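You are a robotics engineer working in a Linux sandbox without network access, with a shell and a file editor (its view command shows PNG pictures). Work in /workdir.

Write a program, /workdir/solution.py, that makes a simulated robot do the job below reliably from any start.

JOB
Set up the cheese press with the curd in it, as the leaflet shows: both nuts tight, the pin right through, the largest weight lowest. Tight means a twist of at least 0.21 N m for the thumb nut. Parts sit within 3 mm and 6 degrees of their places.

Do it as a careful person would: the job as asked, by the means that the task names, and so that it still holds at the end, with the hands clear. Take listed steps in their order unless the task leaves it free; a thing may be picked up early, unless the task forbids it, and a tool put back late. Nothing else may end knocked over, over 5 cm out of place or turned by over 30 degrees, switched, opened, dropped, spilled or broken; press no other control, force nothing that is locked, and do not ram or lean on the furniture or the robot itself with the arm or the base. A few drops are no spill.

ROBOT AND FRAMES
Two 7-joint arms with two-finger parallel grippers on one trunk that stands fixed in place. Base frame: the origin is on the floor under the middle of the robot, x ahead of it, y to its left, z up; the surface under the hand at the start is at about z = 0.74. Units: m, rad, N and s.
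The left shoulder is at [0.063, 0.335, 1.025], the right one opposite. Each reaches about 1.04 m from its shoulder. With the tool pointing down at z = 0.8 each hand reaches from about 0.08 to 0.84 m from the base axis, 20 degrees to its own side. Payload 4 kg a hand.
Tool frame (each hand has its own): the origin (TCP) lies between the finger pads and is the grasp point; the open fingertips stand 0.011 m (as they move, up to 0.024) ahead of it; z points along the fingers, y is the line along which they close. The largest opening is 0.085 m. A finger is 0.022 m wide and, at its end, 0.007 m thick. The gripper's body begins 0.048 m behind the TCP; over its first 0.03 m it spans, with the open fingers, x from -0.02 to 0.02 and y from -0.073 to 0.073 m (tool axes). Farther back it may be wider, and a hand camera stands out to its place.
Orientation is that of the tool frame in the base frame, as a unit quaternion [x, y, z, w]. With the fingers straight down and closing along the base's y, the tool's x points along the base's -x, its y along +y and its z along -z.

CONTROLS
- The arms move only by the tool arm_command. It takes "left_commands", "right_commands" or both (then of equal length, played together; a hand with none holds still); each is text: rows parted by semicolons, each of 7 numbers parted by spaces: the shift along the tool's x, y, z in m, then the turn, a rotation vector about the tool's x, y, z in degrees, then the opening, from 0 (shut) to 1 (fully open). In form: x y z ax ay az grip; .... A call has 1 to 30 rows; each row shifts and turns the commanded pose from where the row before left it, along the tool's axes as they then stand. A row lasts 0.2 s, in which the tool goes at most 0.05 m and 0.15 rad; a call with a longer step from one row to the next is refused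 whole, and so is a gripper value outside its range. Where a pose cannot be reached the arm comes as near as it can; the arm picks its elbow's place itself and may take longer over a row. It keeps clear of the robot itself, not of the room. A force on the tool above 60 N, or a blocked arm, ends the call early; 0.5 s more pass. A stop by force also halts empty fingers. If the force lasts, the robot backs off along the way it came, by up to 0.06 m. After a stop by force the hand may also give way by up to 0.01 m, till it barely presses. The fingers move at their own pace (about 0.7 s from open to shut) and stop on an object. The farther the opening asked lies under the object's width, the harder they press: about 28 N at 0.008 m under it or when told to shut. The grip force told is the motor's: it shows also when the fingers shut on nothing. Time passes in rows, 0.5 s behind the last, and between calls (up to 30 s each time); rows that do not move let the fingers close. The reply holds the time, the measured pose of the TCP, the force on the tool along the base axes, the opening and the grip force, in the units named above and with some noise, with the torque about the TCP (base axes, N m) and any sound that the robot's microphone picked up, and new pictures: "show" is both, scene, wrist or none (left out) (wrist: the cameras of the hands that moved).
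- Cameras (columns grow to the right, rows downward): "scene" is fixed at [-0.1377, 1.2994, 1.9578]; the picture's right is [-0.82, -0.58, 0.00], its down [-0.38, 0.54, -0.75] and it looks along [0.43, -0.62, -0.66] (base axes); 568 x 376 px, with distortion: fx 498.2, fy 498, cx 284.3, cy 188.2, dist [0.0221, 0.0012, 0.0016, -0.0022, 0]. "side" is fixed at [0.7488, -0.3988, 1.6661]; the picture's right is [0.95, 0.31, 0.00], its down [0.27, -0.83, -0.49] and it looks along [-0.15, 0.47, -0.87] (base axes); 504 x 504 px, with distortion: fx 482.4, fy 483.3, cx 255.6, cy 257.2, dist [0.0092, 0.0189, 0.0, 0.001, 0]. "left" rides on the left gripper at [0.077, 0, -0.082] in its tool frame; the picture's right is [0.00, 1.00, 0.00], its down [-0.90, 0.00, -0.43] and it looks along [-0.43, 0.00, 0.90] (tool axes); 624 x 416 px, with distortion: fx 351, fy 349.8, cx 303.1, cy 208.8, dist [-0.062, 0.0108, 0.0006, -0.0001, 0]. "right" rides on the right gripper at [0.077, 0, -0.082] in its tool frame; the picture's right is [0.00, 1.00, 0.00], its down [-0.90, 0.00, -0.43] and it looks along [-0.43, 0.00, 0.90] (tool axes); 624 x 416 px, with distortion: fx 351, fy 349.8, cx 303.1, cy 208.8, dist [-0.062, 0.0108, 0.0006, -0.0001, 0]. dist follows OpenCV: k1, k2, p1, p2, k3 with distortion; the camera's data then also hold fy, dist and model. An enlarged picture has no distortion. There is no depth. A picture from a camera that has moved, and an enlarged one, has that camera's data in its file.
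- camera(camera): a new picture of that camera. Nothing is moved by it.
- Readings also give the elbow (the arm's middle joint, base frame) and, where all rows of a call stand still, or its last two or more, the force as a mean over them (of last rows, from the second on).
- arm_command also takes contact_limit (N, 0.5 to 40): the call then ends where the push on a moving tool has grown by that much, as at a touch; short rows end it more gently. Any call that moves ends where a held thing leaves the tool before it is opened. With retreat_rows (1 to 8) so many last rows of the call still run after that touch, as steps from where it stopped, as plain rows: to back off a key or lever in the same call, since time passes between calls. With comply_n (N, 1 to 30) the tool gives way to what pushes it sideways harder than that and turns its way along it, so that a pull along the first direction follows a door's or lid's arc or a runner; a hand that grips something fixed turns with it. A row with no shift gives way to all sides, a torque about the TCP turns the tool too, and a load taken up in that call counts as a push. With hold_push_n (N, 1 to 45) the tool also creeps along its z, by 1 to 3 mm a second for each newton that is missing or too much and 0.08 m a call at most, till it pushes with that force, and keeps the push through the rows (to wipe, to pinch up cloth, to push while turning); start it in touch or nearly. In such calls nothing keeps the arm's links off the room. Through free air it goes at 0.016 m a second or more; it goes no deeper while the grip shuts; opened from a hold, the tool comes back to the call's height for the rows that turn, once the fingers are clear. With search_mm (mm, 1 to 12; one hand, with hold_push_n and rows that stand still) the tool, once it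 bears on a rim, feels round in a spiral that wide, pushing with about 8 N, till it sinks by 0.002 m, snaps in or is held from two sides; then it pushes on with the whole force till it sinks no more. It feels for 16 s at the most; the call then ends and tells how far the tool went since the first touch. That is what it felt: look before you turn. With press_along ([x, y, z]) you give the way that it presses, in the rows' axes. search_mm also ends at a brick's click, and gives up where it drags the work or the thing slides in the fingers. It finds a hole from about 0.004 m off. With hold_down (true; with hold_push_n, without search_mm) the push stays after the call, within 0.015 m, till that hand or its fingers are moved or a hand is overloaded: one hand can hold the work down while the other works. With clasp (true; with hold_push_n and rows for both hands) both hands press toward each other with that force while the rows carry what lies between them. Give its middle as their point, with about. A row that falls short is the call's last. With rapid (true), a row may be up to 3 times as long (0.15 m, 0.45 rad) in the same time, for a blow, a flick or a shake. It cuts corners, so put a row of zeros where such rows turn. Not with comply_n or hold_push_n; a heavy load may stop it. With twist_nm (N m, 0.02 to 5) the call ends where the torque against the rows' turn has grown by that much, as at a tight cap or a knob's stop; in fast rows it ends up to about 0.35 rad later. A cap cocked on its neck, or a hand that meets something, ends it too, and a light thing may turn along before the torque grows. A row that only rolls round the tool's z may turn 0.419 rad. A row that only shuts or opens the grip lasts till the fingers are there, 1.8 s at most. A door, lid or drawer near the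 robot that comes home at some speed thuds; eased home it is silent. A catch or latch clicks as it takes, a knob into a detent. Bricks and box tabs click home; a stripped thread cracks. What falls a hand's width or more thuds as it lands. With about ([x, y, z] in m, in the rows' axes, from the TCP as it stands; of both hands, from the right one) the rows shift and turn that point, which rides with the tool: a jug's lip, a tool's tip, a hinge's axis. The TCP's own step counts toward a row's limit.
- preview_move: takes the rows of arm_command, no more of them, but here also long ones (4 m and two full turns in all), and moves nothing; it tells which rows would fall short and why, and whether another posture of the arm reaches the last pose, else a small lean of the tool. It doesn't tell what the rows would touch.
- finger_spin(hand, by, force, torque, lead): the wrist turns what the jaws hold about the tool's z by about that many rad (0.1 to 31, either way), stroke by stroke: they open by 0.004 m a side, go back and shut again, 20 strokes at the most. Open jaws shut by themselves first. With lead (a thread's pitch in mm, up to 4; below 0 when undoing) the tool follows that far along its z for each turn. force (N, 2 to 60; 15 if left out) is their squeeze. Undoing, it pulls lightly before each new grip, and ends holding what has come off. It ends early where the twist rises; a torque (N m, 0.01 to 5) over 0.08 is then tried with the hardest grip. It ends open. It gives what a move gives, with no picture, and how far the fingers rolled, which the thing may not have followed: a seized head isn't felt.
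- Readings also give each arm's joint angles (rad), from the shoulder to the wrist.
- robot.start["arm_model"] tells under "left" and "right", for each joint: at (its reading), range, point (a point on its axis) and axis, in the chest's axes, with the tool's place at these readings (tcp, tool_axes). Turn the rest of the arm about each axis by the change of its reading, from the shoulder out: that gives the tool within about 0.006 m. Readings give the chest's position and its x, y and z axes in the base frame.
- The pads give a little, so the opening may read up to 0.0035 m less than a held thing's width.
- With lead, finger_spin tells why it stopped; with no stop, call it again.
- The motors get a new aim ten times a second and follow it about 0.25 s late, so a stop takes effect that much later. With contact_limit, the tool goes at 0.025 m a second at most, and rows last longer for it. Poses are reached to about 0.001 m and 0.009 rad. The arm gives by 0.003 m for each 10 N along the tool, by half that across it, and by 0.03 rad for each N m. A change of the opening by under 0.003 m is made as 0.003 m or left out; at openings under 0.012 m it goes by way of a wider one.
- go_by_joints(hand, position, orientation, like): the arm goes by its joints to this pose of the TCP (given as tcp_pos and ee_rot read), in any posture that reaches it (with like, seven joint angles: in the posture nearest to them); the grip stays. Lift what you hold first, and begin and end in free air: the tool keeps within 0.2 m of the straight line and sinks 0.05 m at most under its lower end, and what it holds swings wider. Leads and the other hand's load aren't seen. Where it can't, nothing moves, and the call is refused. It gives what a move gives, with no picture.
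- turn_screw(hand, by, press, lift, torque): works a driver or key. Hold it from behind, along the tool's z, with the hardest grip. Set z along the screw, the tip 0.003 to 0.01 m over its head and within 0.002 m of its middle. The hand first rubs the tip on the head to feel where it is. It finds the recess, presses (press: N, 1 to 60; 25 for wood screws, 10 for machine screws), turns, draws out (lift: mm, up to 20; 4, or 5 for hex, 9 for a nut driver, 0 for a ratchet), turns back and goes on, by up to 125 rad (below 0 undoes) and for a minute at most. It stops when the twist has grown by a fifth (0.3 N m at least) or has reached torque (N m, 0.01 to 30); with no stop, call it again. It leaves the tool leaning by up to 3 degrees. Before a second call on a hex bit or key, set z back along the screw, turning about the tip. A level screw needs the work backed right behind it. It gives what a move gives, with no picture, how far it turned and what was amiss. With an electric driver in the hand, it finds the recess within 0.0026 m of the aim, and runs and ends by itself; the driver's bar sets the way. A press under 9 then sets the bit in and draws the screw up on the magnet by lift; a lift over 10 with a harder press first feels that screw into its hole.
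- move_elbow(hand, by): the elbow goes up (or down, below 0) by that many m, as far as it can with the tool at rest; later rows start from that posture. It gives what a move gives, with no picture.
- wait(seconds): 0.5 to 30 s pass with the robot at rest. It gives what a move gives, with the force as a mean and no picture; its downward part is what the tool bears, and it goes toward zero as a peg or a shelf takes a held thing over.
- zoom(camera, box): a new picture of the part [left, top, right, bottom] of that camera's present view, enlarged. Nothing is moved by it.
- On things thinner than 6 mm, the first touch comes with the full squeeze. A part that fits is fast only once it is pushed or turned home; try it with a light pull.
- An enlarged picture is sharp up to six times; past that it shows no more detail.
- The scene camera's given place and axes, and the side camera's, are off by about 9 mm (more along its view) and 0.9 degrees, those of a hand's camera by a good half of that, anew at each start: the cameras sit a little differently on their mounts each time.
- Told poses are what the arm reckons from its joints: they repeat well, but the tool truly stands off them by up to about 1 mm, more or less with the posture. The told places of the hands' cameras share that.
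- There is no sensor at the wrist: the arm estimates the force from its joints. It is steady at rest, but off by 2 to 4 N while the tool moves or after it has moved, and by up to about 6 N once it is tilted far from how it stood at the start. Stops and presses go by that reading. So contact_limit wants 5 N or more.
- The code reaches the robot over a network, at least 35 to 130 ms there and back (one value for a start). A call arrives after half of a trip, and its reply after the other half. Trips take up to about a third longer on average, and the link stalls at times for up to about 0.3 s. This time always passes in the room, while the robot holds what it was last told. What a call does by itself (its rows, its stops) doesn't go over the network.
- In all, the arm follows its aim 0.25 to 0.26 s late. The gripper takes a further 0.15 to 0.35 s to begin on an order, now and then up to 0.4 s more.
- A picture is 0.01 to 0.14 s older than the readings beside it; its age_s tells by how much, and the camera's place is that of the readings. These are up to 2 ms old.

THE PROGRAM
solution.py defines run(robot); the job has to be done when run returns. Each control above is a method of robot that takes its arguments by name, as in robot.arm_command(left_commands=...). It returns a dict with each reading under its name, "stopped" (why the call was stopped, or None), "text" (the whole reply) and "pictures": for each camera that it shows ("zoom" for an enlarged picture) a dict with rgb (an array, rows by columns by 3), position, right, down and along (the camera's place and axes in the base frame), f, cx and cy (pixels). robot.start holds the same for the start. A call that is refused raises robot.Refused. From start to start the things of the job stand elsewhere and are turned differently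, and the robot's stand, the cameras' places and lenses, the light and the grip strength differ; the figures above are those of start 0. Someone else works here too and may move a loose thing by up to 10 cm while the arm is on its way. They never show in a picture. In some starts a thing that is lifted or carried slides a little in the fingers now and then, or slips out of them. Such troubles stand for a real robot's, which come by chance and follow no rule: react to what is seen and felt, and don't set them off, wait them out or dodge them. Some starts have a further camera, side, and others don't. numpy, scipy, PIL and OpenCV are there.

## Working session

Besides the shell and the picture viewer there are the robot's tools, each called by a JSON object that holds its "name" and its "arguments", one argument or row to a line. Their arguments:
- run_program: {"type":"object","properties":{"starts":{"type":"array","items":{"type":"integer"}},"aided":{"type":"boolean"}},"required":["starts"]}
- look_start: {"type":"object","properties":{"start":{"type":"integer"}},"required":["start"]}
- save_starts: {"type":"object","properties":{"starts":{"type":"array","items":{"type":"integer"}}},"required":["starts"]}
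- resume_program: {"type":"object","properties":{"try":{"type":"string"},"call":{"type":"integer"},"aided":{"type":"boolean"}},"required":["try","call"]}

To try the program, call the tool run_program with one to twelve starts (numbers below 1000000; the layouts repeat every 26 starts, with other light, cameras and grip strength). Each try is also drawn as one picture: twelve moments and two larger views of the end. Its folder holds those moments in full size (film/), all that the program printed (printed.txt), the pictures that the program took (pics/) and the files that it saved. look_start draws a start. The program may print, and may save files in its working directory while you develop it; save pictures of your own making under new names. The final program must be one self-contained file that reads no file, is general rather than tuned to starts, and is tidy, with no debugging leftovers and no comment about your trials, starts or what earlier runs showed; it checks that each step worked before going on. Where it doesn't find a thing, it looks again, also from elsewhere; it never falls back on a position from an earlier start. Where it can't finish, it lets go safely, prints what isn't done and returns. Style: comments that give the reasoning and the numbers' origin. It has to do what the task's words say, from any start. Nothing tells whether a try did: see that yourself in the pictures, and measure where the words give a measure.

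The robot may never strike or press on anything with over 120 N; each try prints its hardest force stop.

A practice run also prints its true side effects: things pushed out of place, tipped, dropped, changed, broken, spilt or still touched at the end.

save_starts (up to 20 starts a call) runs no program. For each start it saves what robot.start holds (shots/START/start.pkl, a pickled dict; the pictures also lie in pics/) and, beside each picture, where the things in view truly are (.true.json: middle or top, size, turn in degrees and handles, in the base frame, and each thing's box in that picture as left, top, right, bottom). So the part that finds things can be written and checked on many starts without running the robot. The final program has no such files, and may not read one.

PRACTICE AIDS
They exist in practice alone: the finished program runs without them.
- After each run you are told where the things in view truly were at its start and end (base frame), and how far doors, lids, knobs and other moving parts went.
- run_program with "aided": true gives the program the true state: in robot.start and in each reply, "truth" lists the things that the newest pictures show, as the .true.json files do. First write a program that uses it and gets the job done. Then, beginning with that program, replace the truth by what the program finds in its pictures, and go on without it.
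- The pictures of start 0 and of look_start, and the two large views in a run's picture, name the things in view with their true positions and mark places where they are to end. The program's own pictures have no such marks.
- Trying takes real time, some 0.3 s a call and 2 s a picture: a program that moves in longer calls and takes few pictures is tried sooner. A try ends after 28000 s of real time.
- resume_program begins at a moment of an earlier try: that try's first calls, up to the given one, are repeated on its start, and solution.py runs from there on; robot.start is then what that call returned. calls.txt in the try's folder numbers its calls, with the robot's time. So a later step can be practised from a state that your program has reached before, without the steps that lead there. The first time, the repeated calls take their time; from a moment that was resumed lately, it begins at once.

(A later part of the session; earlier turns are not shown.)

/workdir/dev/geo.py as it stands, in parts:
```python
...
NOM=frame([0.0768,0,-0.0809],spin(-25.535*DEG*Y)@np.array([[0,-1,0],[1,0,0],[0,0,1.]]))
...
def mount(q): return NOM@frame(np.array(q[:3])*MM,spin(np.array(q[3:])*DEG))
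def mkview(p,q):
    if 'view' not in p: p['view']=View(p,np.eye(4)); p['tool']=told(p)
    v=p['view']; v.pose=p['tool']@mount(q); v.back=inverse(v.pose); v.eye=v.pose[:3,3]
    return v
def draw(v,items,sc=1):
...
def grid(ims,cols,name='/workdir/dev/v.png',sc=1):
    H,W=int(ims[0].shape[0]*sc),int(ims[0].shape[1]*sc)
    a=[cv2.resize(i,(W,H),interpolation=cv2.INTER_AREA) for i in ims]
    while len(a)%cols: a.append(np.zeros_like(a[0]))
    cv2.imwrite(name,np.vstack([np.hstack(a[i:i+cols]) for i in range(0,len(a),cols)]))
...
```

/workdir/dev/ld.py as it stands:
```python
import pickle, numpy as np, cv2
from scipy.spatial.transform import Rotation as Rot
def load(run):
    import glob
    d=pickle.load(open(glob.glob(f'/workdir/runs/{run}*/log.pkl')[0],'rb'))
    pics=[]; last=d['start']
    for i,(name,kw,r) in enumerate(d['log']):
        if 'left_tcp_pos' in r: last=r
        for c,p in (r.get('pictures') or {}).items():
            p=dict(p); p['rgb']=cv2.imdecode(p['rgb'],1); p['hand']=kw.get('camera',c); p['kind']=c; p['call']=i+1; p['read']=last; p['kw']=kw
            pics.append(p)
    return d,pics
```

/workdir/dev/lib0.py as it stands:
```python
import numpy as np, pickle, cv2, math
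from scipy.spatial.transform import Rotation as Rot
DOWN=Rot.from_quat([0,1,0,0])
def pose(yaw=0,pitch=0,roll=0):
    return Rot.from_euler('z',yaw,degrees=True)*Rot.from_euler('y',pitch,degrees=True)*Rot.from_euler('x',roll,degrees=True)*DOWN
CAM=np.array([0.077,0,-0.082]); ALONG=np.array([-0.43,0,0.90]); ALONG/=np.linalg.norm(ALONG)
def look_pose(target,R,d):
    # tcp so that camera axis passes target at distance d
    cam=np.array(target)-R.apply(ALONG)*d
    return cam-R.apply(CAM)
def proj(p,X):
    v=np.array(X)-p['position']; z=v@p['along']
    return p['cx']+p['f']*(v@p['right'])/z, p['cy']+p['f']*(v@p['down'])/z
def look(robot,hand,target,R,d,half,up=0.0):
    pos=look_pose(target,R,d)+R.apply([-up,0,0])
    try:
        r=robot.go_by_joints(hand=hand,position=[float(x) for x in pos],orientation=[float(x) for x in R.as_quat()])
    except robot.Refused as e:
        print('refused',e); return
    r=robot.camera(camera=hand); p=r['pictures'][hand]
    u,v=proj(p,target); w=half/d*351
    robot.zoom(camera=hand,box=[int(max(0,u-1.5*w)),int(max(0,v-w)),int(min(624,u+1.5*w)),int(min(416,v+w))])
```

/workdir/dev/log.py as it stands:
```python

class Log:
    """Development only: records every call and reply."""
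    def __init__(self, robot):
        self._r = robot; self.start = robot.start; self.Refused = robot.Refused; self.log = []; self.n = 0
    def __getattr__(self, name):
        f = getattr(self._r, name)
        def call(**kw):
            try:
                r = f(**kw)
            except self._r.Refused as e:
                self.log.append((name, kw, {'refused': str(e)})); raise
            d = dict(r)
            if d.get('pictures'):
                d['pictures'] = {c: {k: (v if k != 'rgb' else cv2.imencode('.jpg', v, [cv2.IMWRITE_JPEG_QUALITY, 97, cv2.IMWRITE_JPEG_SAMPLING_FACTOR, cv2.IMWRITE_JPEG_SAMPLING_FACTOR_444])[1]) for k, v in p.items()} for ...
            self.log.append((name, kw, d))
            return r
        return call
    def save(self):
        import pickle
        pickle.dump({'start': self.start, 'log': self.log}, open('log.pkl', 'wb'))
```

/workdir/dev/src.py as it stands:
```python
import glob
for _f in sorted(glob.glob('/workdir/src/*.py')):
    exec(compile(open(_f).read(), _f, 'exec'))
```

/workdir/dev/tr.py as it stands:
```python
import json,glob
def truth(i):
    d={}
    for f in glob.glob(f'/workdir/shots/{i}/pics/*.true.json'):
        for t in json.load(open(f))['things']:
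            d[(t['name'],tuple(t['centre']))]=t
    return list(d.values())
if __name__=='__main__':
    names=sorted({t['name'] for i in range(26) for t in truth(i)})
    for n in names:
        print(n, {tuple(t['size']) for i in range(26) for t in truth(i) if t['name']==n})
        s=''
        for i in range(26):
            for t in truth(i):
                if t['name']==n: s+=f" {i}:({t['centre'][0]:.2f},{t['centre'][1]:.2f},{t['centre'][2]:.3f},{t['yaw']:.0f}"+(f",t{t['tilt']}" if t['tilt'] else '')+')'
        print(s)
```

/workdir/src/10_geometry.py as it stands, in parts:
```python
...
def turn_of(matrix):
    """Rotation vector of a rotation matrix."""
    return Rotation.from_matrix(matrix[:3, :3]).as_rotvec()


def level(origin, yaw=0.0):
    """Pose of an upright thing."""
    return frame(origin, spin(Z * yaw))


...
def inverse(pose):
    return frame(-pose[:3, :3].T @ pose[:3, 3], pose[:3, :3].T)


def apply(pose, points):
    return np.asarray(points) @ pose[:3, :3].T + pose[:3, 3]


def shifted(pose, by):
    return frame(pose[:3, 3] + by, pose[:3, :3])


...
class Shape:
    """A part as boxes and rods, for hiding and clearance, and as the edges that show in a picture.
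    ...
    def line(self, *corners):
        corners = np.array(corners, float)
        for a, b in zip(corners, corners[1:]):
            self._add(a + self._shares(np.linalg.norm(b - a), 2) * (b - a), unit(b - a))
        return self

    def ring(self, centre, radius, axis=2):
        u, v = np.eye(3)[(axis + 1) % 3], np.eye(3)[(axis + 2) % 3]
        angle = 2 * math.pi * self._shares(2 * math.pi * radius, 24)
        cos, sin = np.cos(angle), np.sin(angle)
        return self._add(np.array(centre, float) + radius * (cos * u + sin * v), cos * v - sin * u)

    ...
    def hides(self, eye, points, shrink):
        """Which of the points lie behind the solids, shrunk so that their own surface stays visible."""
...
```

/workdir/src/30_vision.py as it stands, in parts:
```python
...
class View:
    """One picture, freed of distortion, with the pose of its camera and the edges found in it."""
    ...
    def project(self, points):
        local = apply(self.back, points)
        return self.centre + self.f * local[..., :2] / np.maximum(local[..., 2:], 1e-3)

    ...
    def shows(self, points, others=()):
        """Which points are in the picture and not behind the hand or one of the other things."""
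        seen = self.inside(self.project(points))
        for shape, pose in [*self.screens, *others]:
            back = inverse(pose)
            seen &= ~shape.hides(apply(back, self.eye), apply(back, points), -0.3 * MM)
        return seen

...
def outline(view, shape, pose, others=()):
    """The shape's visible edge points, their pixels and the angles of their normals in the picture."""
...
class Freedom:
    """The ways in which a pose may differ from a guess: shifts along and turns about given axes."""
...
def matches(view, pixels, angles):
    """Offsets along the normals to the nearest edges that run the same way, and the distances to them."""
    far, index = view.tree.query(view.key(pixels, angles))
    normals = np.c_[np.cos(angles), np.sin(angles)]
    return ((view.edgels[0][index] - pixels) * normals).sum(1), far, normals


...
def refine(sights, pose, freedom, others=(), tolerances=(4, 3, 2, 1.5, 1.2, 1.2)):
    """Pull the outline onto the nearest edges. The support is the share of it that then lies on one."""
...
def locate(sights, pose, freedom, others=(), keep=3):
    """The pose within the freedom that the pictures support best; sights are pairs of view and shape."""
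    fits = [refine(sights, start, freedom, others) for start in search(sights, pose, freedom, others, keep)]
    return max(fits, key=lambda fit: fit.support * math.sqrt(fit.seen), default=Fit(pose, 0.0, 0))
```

View /workdir/dev/v.png

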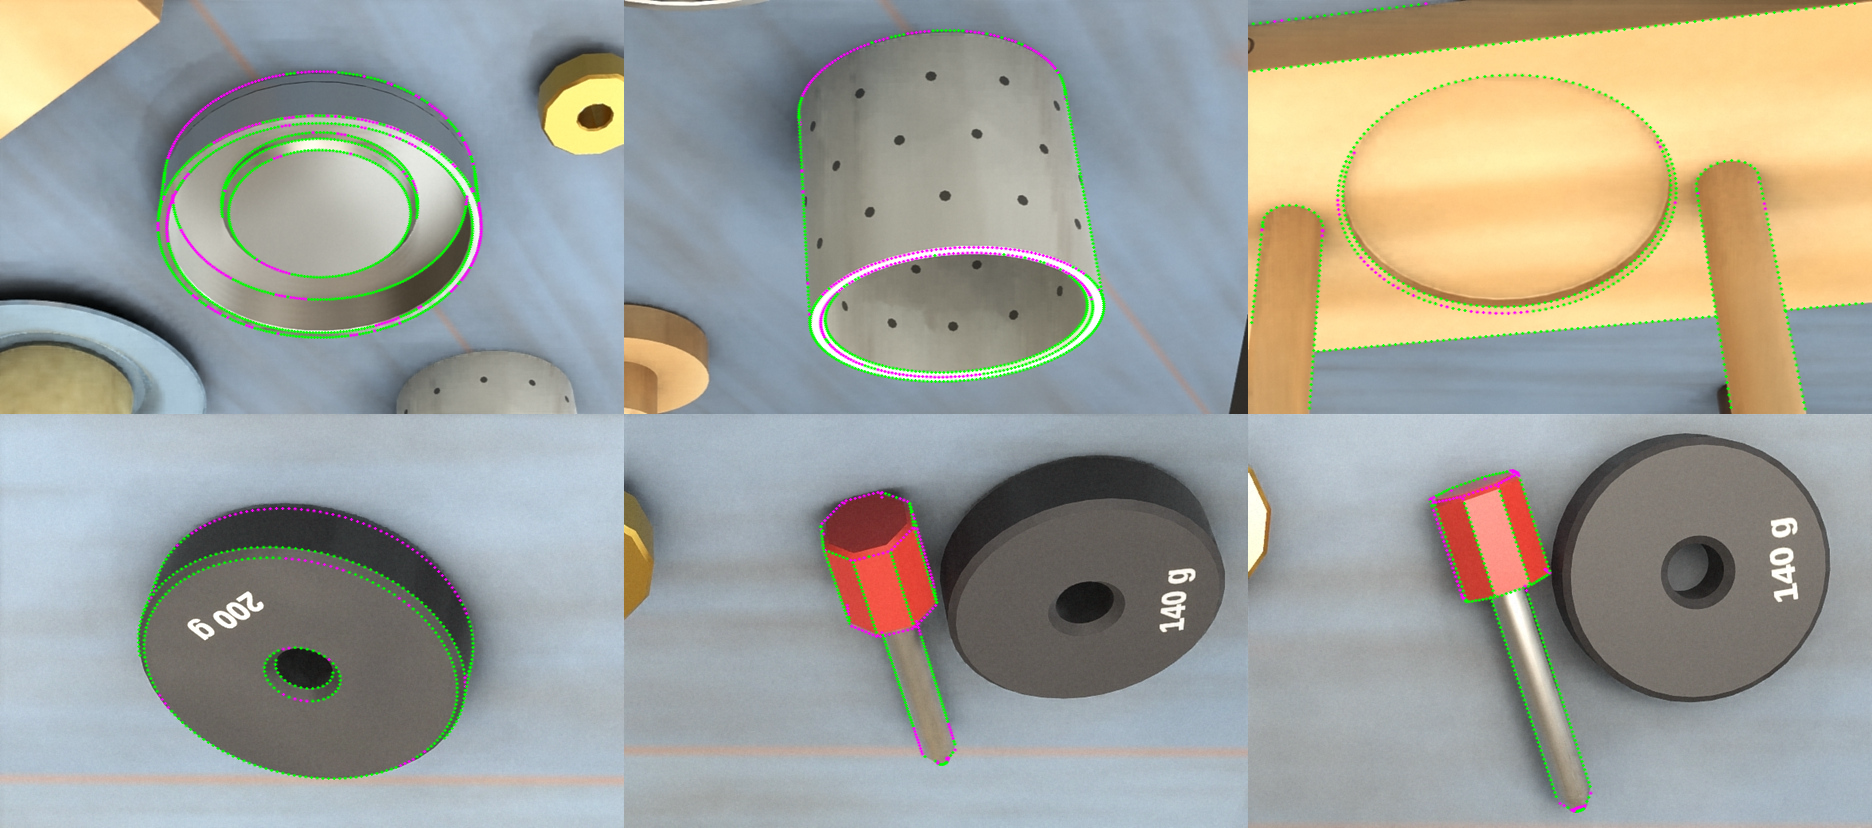

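```bash
cd /workdir
cat > dev/jf3.py <<'E'
exec(open('/workdir/dev/geo.py').read())
from scipy.optimize import least_squares
d,pics=load('009'); Q=pickle.load(open('/workdir/dev/ba009.pkl','rb'))
def tipz(w): return math.sqrt(57.15**2-(37.6-(85-w)/2)**2)-43.03
def pads(p,w):
    s=Shape(0.5); t=p['t']+tipz(w)*p['k']
    for k in (-1,1):
        y=k*(w/2+p['y0'])
        s.box((-11,11),(y,y+k*7),(t-37,t-3),edges=False)
        for dy in (p['a'],p['b']): s.line((p['x'],y+k*dy,t-36),(p['x'],y+k*dy,t-5))
        s.line((p['x'],y+k*1.5,t-p['L']),(p['x'],y+k*7,t-p['L']))
        s.line((9.5,y+k*1.5,t-p['c']),(9.5,y+k*7,t-p['c']))
        if w>20:
            s.line((-p['x2'],y+k*p['e'],t-35),(-p['x2'],y+k*p['e'],t-5)).line((-7,y+k*p['g'],t),(7,y+k*p['g'],t))
    return s
p=dict(t=11,k=1,y0=0,a=1,b=7.5,x=11,L=37.5,c=1,x2=11,e=0,g=0)
V=[]
for P in pics[:8]:
    V.append((View(P,mount(Q[P['hand']])),P['read'][P['hand']+'_gripper_width']*1000,P['hand']))
print([v[1] for v in V])
fixed=['y0','x2']
for tol in (12,8,8,5,4,3,3,2,2,1.5,1.5,1):
    keys=[k for k in p if k not in fixed]; JJ=[];R=[];W=[]
    for v,w,h in V[:4]:
        sh=pads(p,w); keep=~sh.hides(v.eye,sh.points,.6*MM)&v.shows(sh.points); P=sh.points[keep]; px=v.project(P); al=v.project(P+1e-4*sh.tangents[keep])-px
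        off,far,nr=matches(v,px,np.arctan2(al[:,0],-al[:,1]))
        JJ.append(np.array([((v.project(pads({**p,k:p[k]+1e-4},w).points[keep])-px)*nr).sum(1)*1e4 for k in keys]).T); R.append(off); W.append((far<tol+2)/(1+(2*off/tol)**2)**2)
    J,R,W=np.vstack(JJ),np.concatenate(R),np.concatenate(W)
    x=np.linalg.solve(J.T@(J*W[:,None])+30*np.eye(len(keys)),J.T@(R*W))
    for k,dx in zip(keys,x): p[k]+=dx
print({k:round(v,3) for k,v in p.items()},np.median(abs(R)))
ims=[draw(v,[(pads(p,w),np.eye(4))]) for v,w,h in V[:4]]
for h in ('left','right'):
  for sel in ((0,1,2,3),(0,1),(2,),(0,1,2)):
    S=[(v,pads(p,w)) for v,w,hh in V if hh==h]; S=[S[i] for i in sel]
    fr=Freedom([X*.002,Y*.002,Z*.002],[X*.02,Y*.02,Z*.02])
    f=refine(S,np.eye(4),fr,tolerances=(8,6,4,3,2,2,1.5,1.5,1,1))
    M=inverse(NOM)@inverse(f.pose)@mount(Q[h]); print(h,sel,round(f.support,2),M[:3,3]*1000,turn_of(M)/DEG,Q[h])
    if h=='right' and len(sel)==4: ims+=[draw(v,[(s,f.pose)]) for v,s in S]
grid(ims,4,sc=0.75)
E
python3 dev/jf3.py
```

```text
[85.1, 85.1, 42.3, 0.0, 85.1, 85.1, 42.8, 0.0]
{'t': np.float64(9.979), 'k': np.float64(0.934), 'y0': 0, 'a': np.float64(0.977), 'b': np.float64(6.05), 'x': np.float64(12.137), 'L': np.float64(37.806), 'c': np.float64(0.658), 'x2': 11, 'e': np.float64(0.07), 'g': np.float64(-0.132)} 0.60619556610892
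left (0, 1, 2, 3) 0.79 [ 0.15 -1.85 -5.78] [-0.1  -0.26 -0.12] [ 0.56 -1.73 -5.8  -0.04 -0.43  0.06]
left (0, 1) 0.99 [ 0.45 -1.65 -5.88] [ 0.02 -0.36 -0.01] [ 0.56 -1.73 -5.8  -0.04 -0.43  0.06]
left (2,) 0.99 [ 0.76 -1.62 -5.41] [-0.11 -0.48  0.12] [ 0.56 -1.73 -5.8  -0.04 -0.43  0.06]
left (0, 1, 2) 0.94 [ 0.55 -1.98 -5.74] [-0.21 -0.4   0.01] [ 0.56 -1.73 -5.8  -0.04 -0.43  0.06]
right (0, 1, 2, 3) 0.77 [ 6.16 -4.56 -9.23] [-0.32 -0.08 -0.15] [ 6.67 -4.16 -8.34 -0.02 -0.18 -0.04]
right (0, 1) 0.99 [ 5.74 -3.96 -9.57] [ 0.    0.08 -0.21] [ 6.67 -4.16 -8.34 -0.02 -0.18 -0.04]
right (2,) 0.96 [ 5.87 -3.65 -9.02] [ 0.01  0.01 -0.14] [ 6.67 -4.16 -8.34 -0.02 -0.18 -0.04]
right (0, 1, 2) 0.91 [ 5.61 -4.35 -9.39] [-0.24  0.12 -0.28] [ 6.67 -4.16 -8.34 -0.02 -0.18 -0.04]
```

View /workdir/dev/v.png

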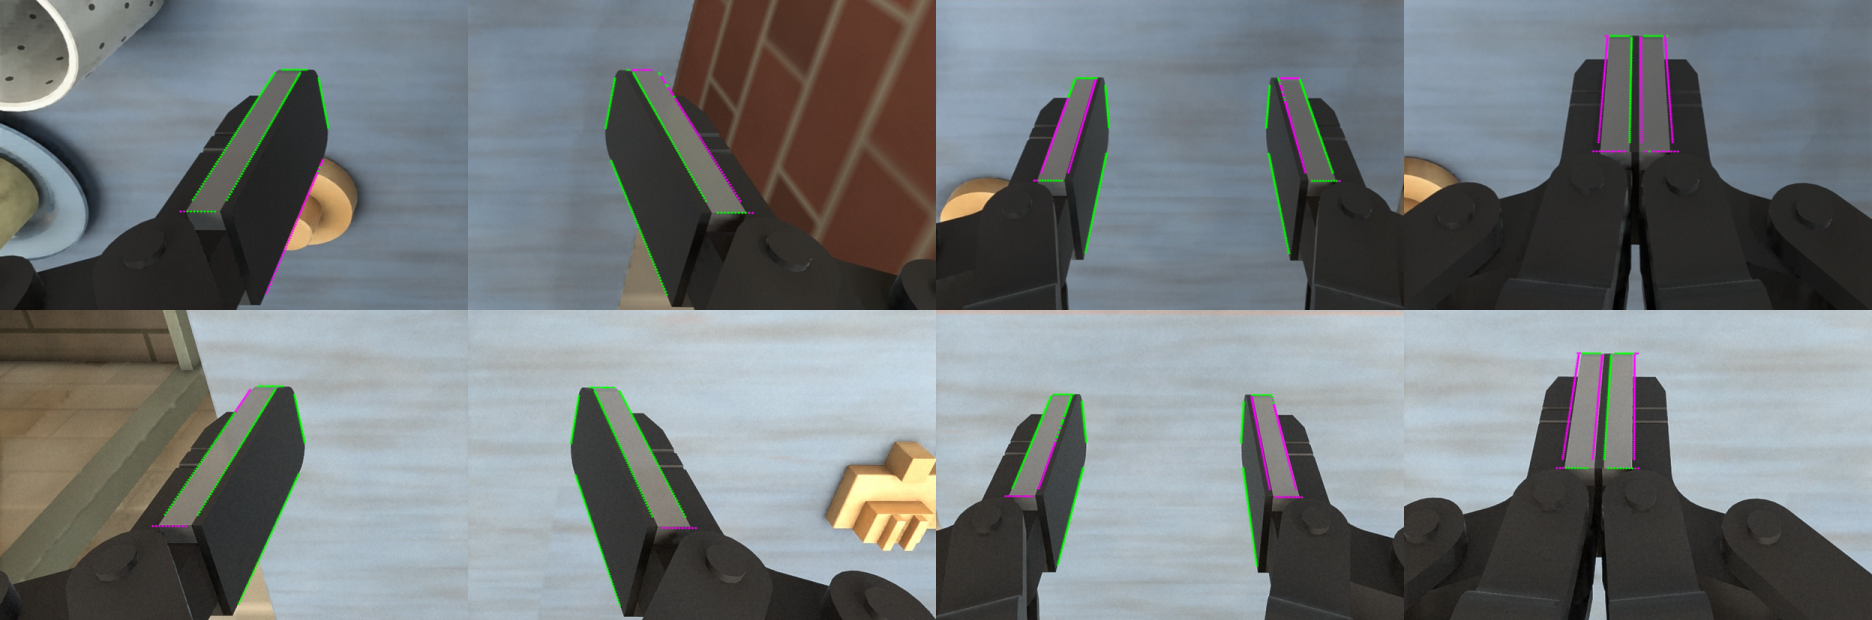

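```bash
cd /workdir; cat dev/lib0.py dev/log.py > solution.py; cat >> solution.py <<'E'
def run(robot):
    robot=Log(robot)
    T={}
    for t in robot.start['truth']: T.setdefault(t['name'],[]).append(t)
    def C(n,k=0): return np.array(T[n][k]['centre'])
    def cmd(h,rows,**k):
        return robot.arm_command(**{h+'_commands':';'.join(' '.join(str(x) for x in q) for q in rows)},**k)
    def goto(h,pos,R,**k):
        try: robot.go_by_joints(hand=h,position=[float(x) for x in pos],orientation=[float(x) for x in R.as_quat()],**k)
        except robot.Refused as e:
            print('refused',h,pos,e); return None
        return robot.wait(seconds=0.6)
    def zoom(h,r,X,half):
        R=Rot.from_quat(r[h+'_ee_rot']); p=dict(position=r[h+'_tcp_pos']+R.apply(CAM),along=R.apply(ALONG),right=R.apply([0,1,0]),down=R.apply([-0.902,0,-0.431]),f=351,cx=303,cy=209)
        u,v=proj(p,X); w=max(35,half/np.linalg.norm(X-p['position'])*351)
        robot.zoom(camera=h,box=[int(max(0,u-1.5*w)),int(max(0,v-w)),int(min(624,u+1.5*w)),int(min(416,v+w))])
    for h,n,half,like in (('left','cheese mould',0.055,[0,0.5,0,1.5,0,1.2,0]),('right','large iron weight',0.04,[0,0.5,0,1.5,0,1.2,0])):
        X=C(n)
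        for z in (0.86,1.02):
            r=goto(h,[X[0],X[1],z],pose(180),like=like)
            if z>1:
                for b in ([75,250,225,350],[385,250,535,350],[40,256,280,416],[330,256,570,416]): robot.zoom(camera=h,box=b)
                cmd(h,[[0,0,0,0,0,0,0.5]]); robot.wait(seconds=0.5); robot.zoom(camera=h,box=[170,220,440,400]); cmd(h,[[0,0,0,0,0,0,1]])
            cmd(h,[[0,0,0,0,0,-22.5,1]]*6)
            for k in range(4):
                r=robot.wait(seconds=0.6); zoom(h,r,X,half)
                if k<3: cmd(h,[[0,0,0,0,0,22.5,1]]*4)
        goto(h,[0.25,0.55 if h=='left' else -0.55,1.1],pose(0))
    robot.save()
E
```

```text
(no output)
```

{"name": "run_program", "arguments": {
  "starts": [15,19,2],
  "aided": true
}}

```text
start 15: the program ran to its end; ended at 113 s after 76 calls; force stops 0; side effects: none; picture: runs/010_start15/film.png
truly, at the start (base frame, m): cheese press base middle [0.606, 0.065, 0.812], turned -82.0 degrees; whey dish middle [0.53, 0.3, 0.749], turned -90.0 degrees; cheese mould middle [0.531, 0.427, 0.769], turned -51.0 degrees; round of curd middle [0.66, 0.332, 0.766], turned -78.0 degrees; wooden follower middle [0.67, 0.5, 0.754], turned 57.0 degrees; head rail middle [0.424, 0.054, 0.772], turned -88.0 degrees; press plunger middle [0.719, 0.172, 0.771], turned -160.0 degrees; press arm middle [0.48, 0.047, 0.769], turned -90.0 degrees; pivot pin middle [0.488, -0.188, 0.747], turned -70.0 degrees; large iron weight middle [0.483, -0.327, 0.746], turned -54.0 degrees; middle iron weight middle [0.474, -0.16, 0.746], turned -170.0 degrees; small iron weight middle [0.399, -0.295, 0.746], turned -173.0 degrees; thumb nut middle [0.446, 0.299, 0.747], turned 78.0 degrees; thumb nut middle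 [0.465, -0.246, 0.747], turned 10.0 degrees; pin holder middle [0.652, -0.21, 0.753], turned -90.0 degrees; curd saucer middle [0.66, 0.332, 0.747], turned -78.0 degrees
truly, at the end (base frame, m): cheese press base middle [0.606, 0.065, 0.812], turned -82.0 degrees; whey dish middle [0.53, 0.3, 0.749], turned -90.0 degrees; cheese mould middle [0.531, 0.427, 0.769], turned -51.0 degrees; round of curd middle [0.66, 0.332, 0.766], turned -78.0 degrees; wooden follower middle [0.67, 0.5, 0.754], turned 57.0 degrees; head rail middle [0.424, 0.054, 0.772], turned -88.0 degrees; press plunger middle [0.719, 0.172, 0.771], turned -160.0 degrees; press arm middle [0.48, 0.047, 0.769], turned -90.0 degrees; pivot pin middle [0.488, -0.188, 0.747], turned -70.0 degrees; large iron weight middle [0.483, -0.327, 0.746], turned -54.0 degrees; middle iron weight middle [0.474, -0.16, 0.746], turned -170.0 degrees; small iron weight middle [0.399, -0.295, 0.746], turned -173.0 degrees; thumb nut middle [0.446, 0.299, 0.747], turned 78.0 degrees; thumb nut middle [0.465, -0.246, 0.747], turned 10.0 degrees

start 19: the program ran to its end; ended at 107 s after 76 calls; force stops 0; side effects: none; picture: runs/010_start19/film.png
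truly, at the start (base frame, m): cheese press base middle [0.591, 0.068, 0.812], turned -89.0 degrees; whey dish middle [0.43, 0.298, 0.749], turned -109.0 degrees; cheese mould middle [0.508, 0.432, 0.769], turned -152.0 degrees; round of curd middle [0.646, 0.33, 0.766], turned -88.0 degrees; wooden follower middle [0.725, 0.497, 0.754], turned 39.0 degrees; head rail middle [0.421, 0.078, 0.772], turned -86.0 degrees; press plunger middle [0.722, 0.068, 0.771], turned 133.0 degrees; press arm middle [0.48, 0.047, 0.769], turned -90.0 degrees; pivot pin middle [0.723, -0.26, 0.747], turned 88.0 degrees; large iron weight middle [0.594, -0.369, 0.746], turned -68.0 degrees; middle iron weight middle [0.558, -0.239, 0.746], turned -150.0 degrees; small iron weight middle [0.469, -0.288, 0.746], turned 111.0 degrees; thumb nut middle [0.359, 0.079, 0.747], turned -35.0 degrees; thumb nut middle [0.571, -0.131, 0.747], turned -126.0 degrees; curd saucer middle [0.646, 0.33, 0.747], turned -88.0 degrees; pin holder middle [0.652, -0.21, 0.753], turned -90.0 degrees
truly, at the end (base frame, m): cheese press base middle [0.591, 0.068, 0.812], turned -89.0 degrees; whey dish middle [0.43, 0.298, 0.749], turned -109.0 degrees; cheese mould middle [0.508, 0.432, 0.769], turned -152.0 degrees; round of curd middle [0.646, 0.33, 0.766], turned -88.0 degrees; wooden follower middle [0.725, 0.497, 0.754], turned 39.0 degrees; head rail middle [0.421, 0.078, 0.772], turned -86.0 degrees; press plunger middle [0.722, 0.068, 0.771], turned 133.0 degrees; press arm middle [0.48, 0.047, 0.769], turned -90.0 degrees; pivot pin middle [0.723, -0.26, 0.747], turned 88.0 degrees; large iron weight middle [0.594, -0.369, 0.746], turned -68.0 degrees; middle iron weight middle [0.558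, -0.239, 0.746], turned -150.0 degrees; small iron weight middle [0.469, -0.288, 0.746], turned 111.0 degrees; thumb nut middle [0.359, 0.079, 0.747], turned -35.0 degrees; thumb nut middle [0.571, -0.131, 0.747], turned -126.0 degrees

start 2: the program ran to its end; ended at 110 s after 76 calls; force stops 0; side effects: none; picture: runs/010_start2/film.png
truly, at the start (base frame, m): cheese press base middle [0.686, 0.037, 0.812], turned -92.0 degrees; whey dish middle [0.619, 0.29, 0.749], turned 108.0 degrees; cheese mould middle [0.536, 0.42, 0.769], turned 120.0 degrees; round of curd middle [0.762, 0.324, 0.766], turned -99.0 degrees; wooden follower middle [0.876, 0.459, 0.754], turned 47.0 degrees; head rail middle [0.503, 0.083, 0.772], turned 90.0 degrees; press plunger middle [0.837, -0.143, 0.771], turned 158.0 degrees; press arm middle [0.579, 0.027, 0.769], turned -92.0 degrees; pivot pin middle [0.684, -0.288, 0.755], turned -60.0 degrees; large iron weight middle [0.575, -0.335, 0.746], turned 90.0 degrees; middle iron weight middle [0.544, -0.212, 0.746], turned -99.0 degrees; small iron weight middle [0.475, -0.25, 0.746], turned -52.0 degrees; thumb nut middle [0.49, 0.269, 0.747], turned 135.0 degrees; thumb nut middle [0.517, -0.143, 0.747], turned 96.0 degrees; pin holder middle [0.694, -0.236, 0.753], turned -95.0 degrees; curd saucer middle [0.762, 0.324, 0.747], turned -99.0 degrees
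truly, at the end (base frame, m): cheese press base middle [0.686, 0.037, 0.812], turned -92.0 degrees; whey dish middle [0.619, 0.29, 0.749], turned 108.0 degrees; cheese mould middle [0.536, 0.42, 0.769], turned 120.0 degrees; round of curd middle [0.762, 0.324, 0.766], turned -99.0 degrees; wooden follower middle [0.876, 0.459, 0.754], turned 47.0 degrees; head rail middle [0.503, 0.083, 0.772], turned 90.0 degrees; press plunger middle [0.837, -0.143, 0.771], turned 158.0 degrees; press arm middle [0.579, 0.027, 0.769], turned -92.0 degrees; pivot pin middle [0.684, -0.288, 0.755], turned -60.0 degrees; large iron weight middle [0.575, -0.335, 0.746], turned 90.0 degrees; middle iron weight middle [0.544, -0.212, 0.746], turned -99.0 degrees; small iron weight middle [0.475, -0.25, 0.746], turned -52.0 degrees; thumb nut middle [0.49, 0.269, 0.747], turned 135.0 degrees; thumb nut middle [0.517, -0.143, 0.747], turned 96.0 degrees
```

```bash
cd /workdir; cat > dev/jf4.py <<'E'
exec(open('/workdir/dev/geo.py').read())
mould=Shape(1).rod((0,58),33.5,bore=30).ring((0,0,58),31).ring((0,0,57),30)
wt=Shape(1).rod((0,12),27,bore=4.75,bevel=(None,1.2)).ring((0,0,12),6.25).ring((0,0,10.5),4.75)
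def pads(p,w):
    s=Shape(0.5); t=p['t'] if w>80 else p['t2']
    for k in (-1,1):
        y=k*((85 if w>80 else w)/2+(p['y0'] if w>80 else p['y2']))
        s.box((-10,10),(y+k*.5,y+k*5.5),(t-37,t-3),edges=False)
        sl=p['sl'] if w>80 else p['sl2']
        for dy in (p['a'],p['b']): s.line((p['x'],y+k*(dy+sl),t-35),(p['x'],y+k*dy,t-5))
        s.line((p['x'],y+k*1.8,t-p['L']),(p['x'],y+k*5.5,t-p['L']))
        s.line((9.5,y+k*1.8,t-p['c']),(9.5,y+k*5.5,t-p['c']))
        s.line((-p['x2'],y+k*sl,t-35),(-p['x2'],y,t-5)).line((-7,y+k*p['g'],t),(7,y+k*p['g'],t))
    return s
def pose_views(P,q): return [mkview(p,q) for p in P]
def gn(items,fun,n,prior,x,tols):
    """items: list; fun(item,x)->(view,worldpoints,tangents,keep)"""
inst=[]
for st in (15,19,2):
    d,pics=load(f'010_start{st}')
    T={t['name']:t for t in truth(st)}
    for h,sh,n in (('left',mould,'cheese mould'),('right',wt,'large iron weight')):
        P=[p for p in pics if p['hand']==h]
        F=P[4:9]; O=P[:4]+P[9:]
        inst.append(dict(st=st,h=h,sh=sh,F=F,O=O,c=np.r_[T[n]['centre'][:2],0.74]))
p=dict(t=10.5,t2=21.3,y0=0,y2=0,a=1,b=6.2,x=11.5,L=37.6,c=0.7,x2=11,g=0,sl=0,sl2=0)
for I in inst:
    S=[(View(f,NOM),pads(p,85)) for f in I['F'][2:4]]
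    f=locate(S,np.eye(4),Freedom([X*.014,Y*.014,Z*.014]))
    f=refine(S,f.pose,Freedom([X*.002,Y*.002,Z*.002],[X*.02,Y*.02,Z*.02]),tolerances=(8,6,4,3,2,2,1.5,1.5,1,1))
    M=inverse(NOM)@inverse(f.pose)@NOM; q=np.r_[M[:3,3]*1000,turn_of(M)/DEG]; I['q0']=q
    # reference from the rolled views alone
    x=np.r_[q,0,0]
    o=locate([(mkview(pp,q),I['sh']) for pp in I['O'][:4]],level(I['c']),Freedom([X*.004,Y*.004])).pose
    for tol in (12,8,6,4,4,3,3,2,2,1.5,1.5,1,1):
        JJ=[];R=[];W=[]
        for pp in I['O']:
            v=mkview(pp,x[:6]); Wp,px,an=outline(v,I['sh'],shifted(o,np.r_[x[6:],0]*MM)); off,far,nr=matches(v,px,an)
            J=[((mkview(pp,x[:6]+1e-4*e).project(Wp)-px)*nr).sum(1)*1e4 for e in np.eye(6)]; v=mkview(pp,x[:6])
            J+=[((v.project(Wp+e*1e-7)-px)*nr).sum(1)*1e4 for e in (X,Y)]
            JJ.append(np.array(J).T);R.append(off);W.append((far<tol+2)/(1+(2*off/tol)**2)**2)
        J,R,W=np.vstack(JJ),np.concatenate(R),np.concatenate(W)
        x+=np.linalg.solve(J.T@(J*W[:,None])+1e-2*np.eye(8),J.T@(R*W))
    I['q']=x[:6]
    print(I['st'],I['h'],round(f.support,2),'fing',q,'roll',x[:6],'res',np.median(abs(R)).round(2),(o[:2,3]-I['c'][:2])*1000+x[6:],[f['read'][I['h']+'_gripper_width'] for f in I['F'][3:]])
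pickle.dump([(I['st'],I['h'],I['q']) for I in inst],open('/workdir/dev/roll.pkl','wb'))
# finger parameters under the reference mounts, each instance alone
for I in inst:
    pp=dict(p); keys=[k for k in pp if k not in ('x2',)]; dq=0
    for tol in (10,8,5,4,3,3,2,2,1.5,1.5,1):
        JJ=[];R=[];W=[]
        for f in I['F']:
            v=f.setdefault('fv',View(f,mount(I['q']))); w=f['read'][I['h']+'_gripper_width']*1000
            sh=pads(pp,w); keep=~sh.hides(v.eye,sh.points,.3*MM)&v.shows(sh.points); P=sh.points[keep]+Y*dq*MM; px=v.project(P); al=v.project(P+1e-4*sh.tangents[keep])-px
            off,far,nr=matches(v,px,np.arctan2(al[:,0],-al[:,1]))
            JJ.append(np.array([((v.project(pads({**pp,k:pp[k]+1e-4},w).points[keep]+Y*dq*MM)-px)*nr).sum(1)*1e4 for k in keys]+[((v.project(P+Y*1e-7)-px)*nr).sum(1)*1e4]).T); R.append(off); W.append((far<tol+2)/(1+(2*off/tol)**2)**2)
        J,R,W=np.vstack(JJ),np.concatenate(R),np.concatenate(W)
        x=np.linalg.solve(J.T@(J*W[:,None])+3*np.eye(len(keys)+1),J.T@(R*W))
        for k,dx in zip(keys,x): pp[k]+=dx
        dq+=x[-1]
    print(' '.join(f'{k}={v:.2f}' for k,v in pp.items()),round(dq,2),np.median(abs(R)).round(2))
E
python3 dev/jf4.py
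```

```text
15 left 0.92 fing [ 0.4  -1.92 -5.15 -0.23 -0.34 -0.04] roll [-2.1  -2.54 -6.06 -0.21  0.4  -1.65] res 0.46 [0.19 0.43] [0.0851, 0.0423]
15 right 0.9 fing [ 5.83 -4.01 -9.   -0.12  0.04 -0.26] roll [-1.87 -5.37 -8.77 -0.07  2.24 -4.91] res 1.44 [-0.53  0.68] [0.0851, 0.0423]
19 left 0.95 fing [ 2.76  1.19 -7.49  0.3   0.09  0.31] roll [-21.77   3.34  -5.54   0.51   7.86 -16.36] res 1.57 [-0.15 -0.07] [0.085, 0.0429]
19 right 0.94 fing [ 3.11  2.56 -9.05 -0.54 -0.31  0.17] roll [-7.41  2.27 -8.98 -0.5   3.02 -6.55] res 0.45 [0.16 0.01] [0.085, 0.0425]
2 left 0.94 fing [ 0.46  0.47 -8.27 -0.55 -0.46 -0.09] roll [-7.23  0.63 -9.17 -0.41  1.93 -5.14] res 0.48 [ 0.   -0.48] [0.0851, 0.0423]
2 right 0.91 fing [ 1.43  1.53  9.29 -0.25  0.1   0.27] roll [ 5.49  1.62 10.04 -0.15 -1.25  2.83] res 1.24 [ 0.46 -0.67] [0.0851, 0.0423]
t=9.33 t2=20.82 y0=-0.50 y2=-0.32 a=2.43 b=7.46 x=10.29 L=35.87 c=0.58 x2=11.00 g=0.19 sl=0.05 sl2=0.05 -0.04 0.87
t=10.99 t2=21.75 y0=0.29 y2=0.22 a=0.71 b=6.10 x=11.06 L=37.73 c=2.20 x2=11.00 g=-0.26 sl=0.01 sl2=-0.00 0.16 3.62
t=10.80 t2=22.02 y0=0.26 y2=0.30 a=1.96 b=7.40 x=10.32 L=36.37 c=2.33 x2=11.00 g=0.07 sl=0.15 sl2=0.02 0.26 7.17
t=9.67 t2=21.86 y0=-0.62 y2=-0.19 a=0.42 b=5.89 x=12.99 L=38.01 c=-0.98 x2=11.00 g=0.24 sl=0.80 sl2=0.01 -0.02 6.64
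t=12.85 t2=23.41 y0=-0.47 y2=-1.02 a=1.76 b=7.16 x=12.09 L=40.01 c=2.60 x2=11.00 g=1.73 sl=-1.08 sl2=0.02 0.37 4.59
t=18.36 t2=30.85 y0=1.22 y2=-0.33 a=1.42 b=9.22 x=5.87 L=41.97 c=4.66 x2=11.00 g=2.35 sl=-0.01 sl2=0.05 -0.22 3.75
```

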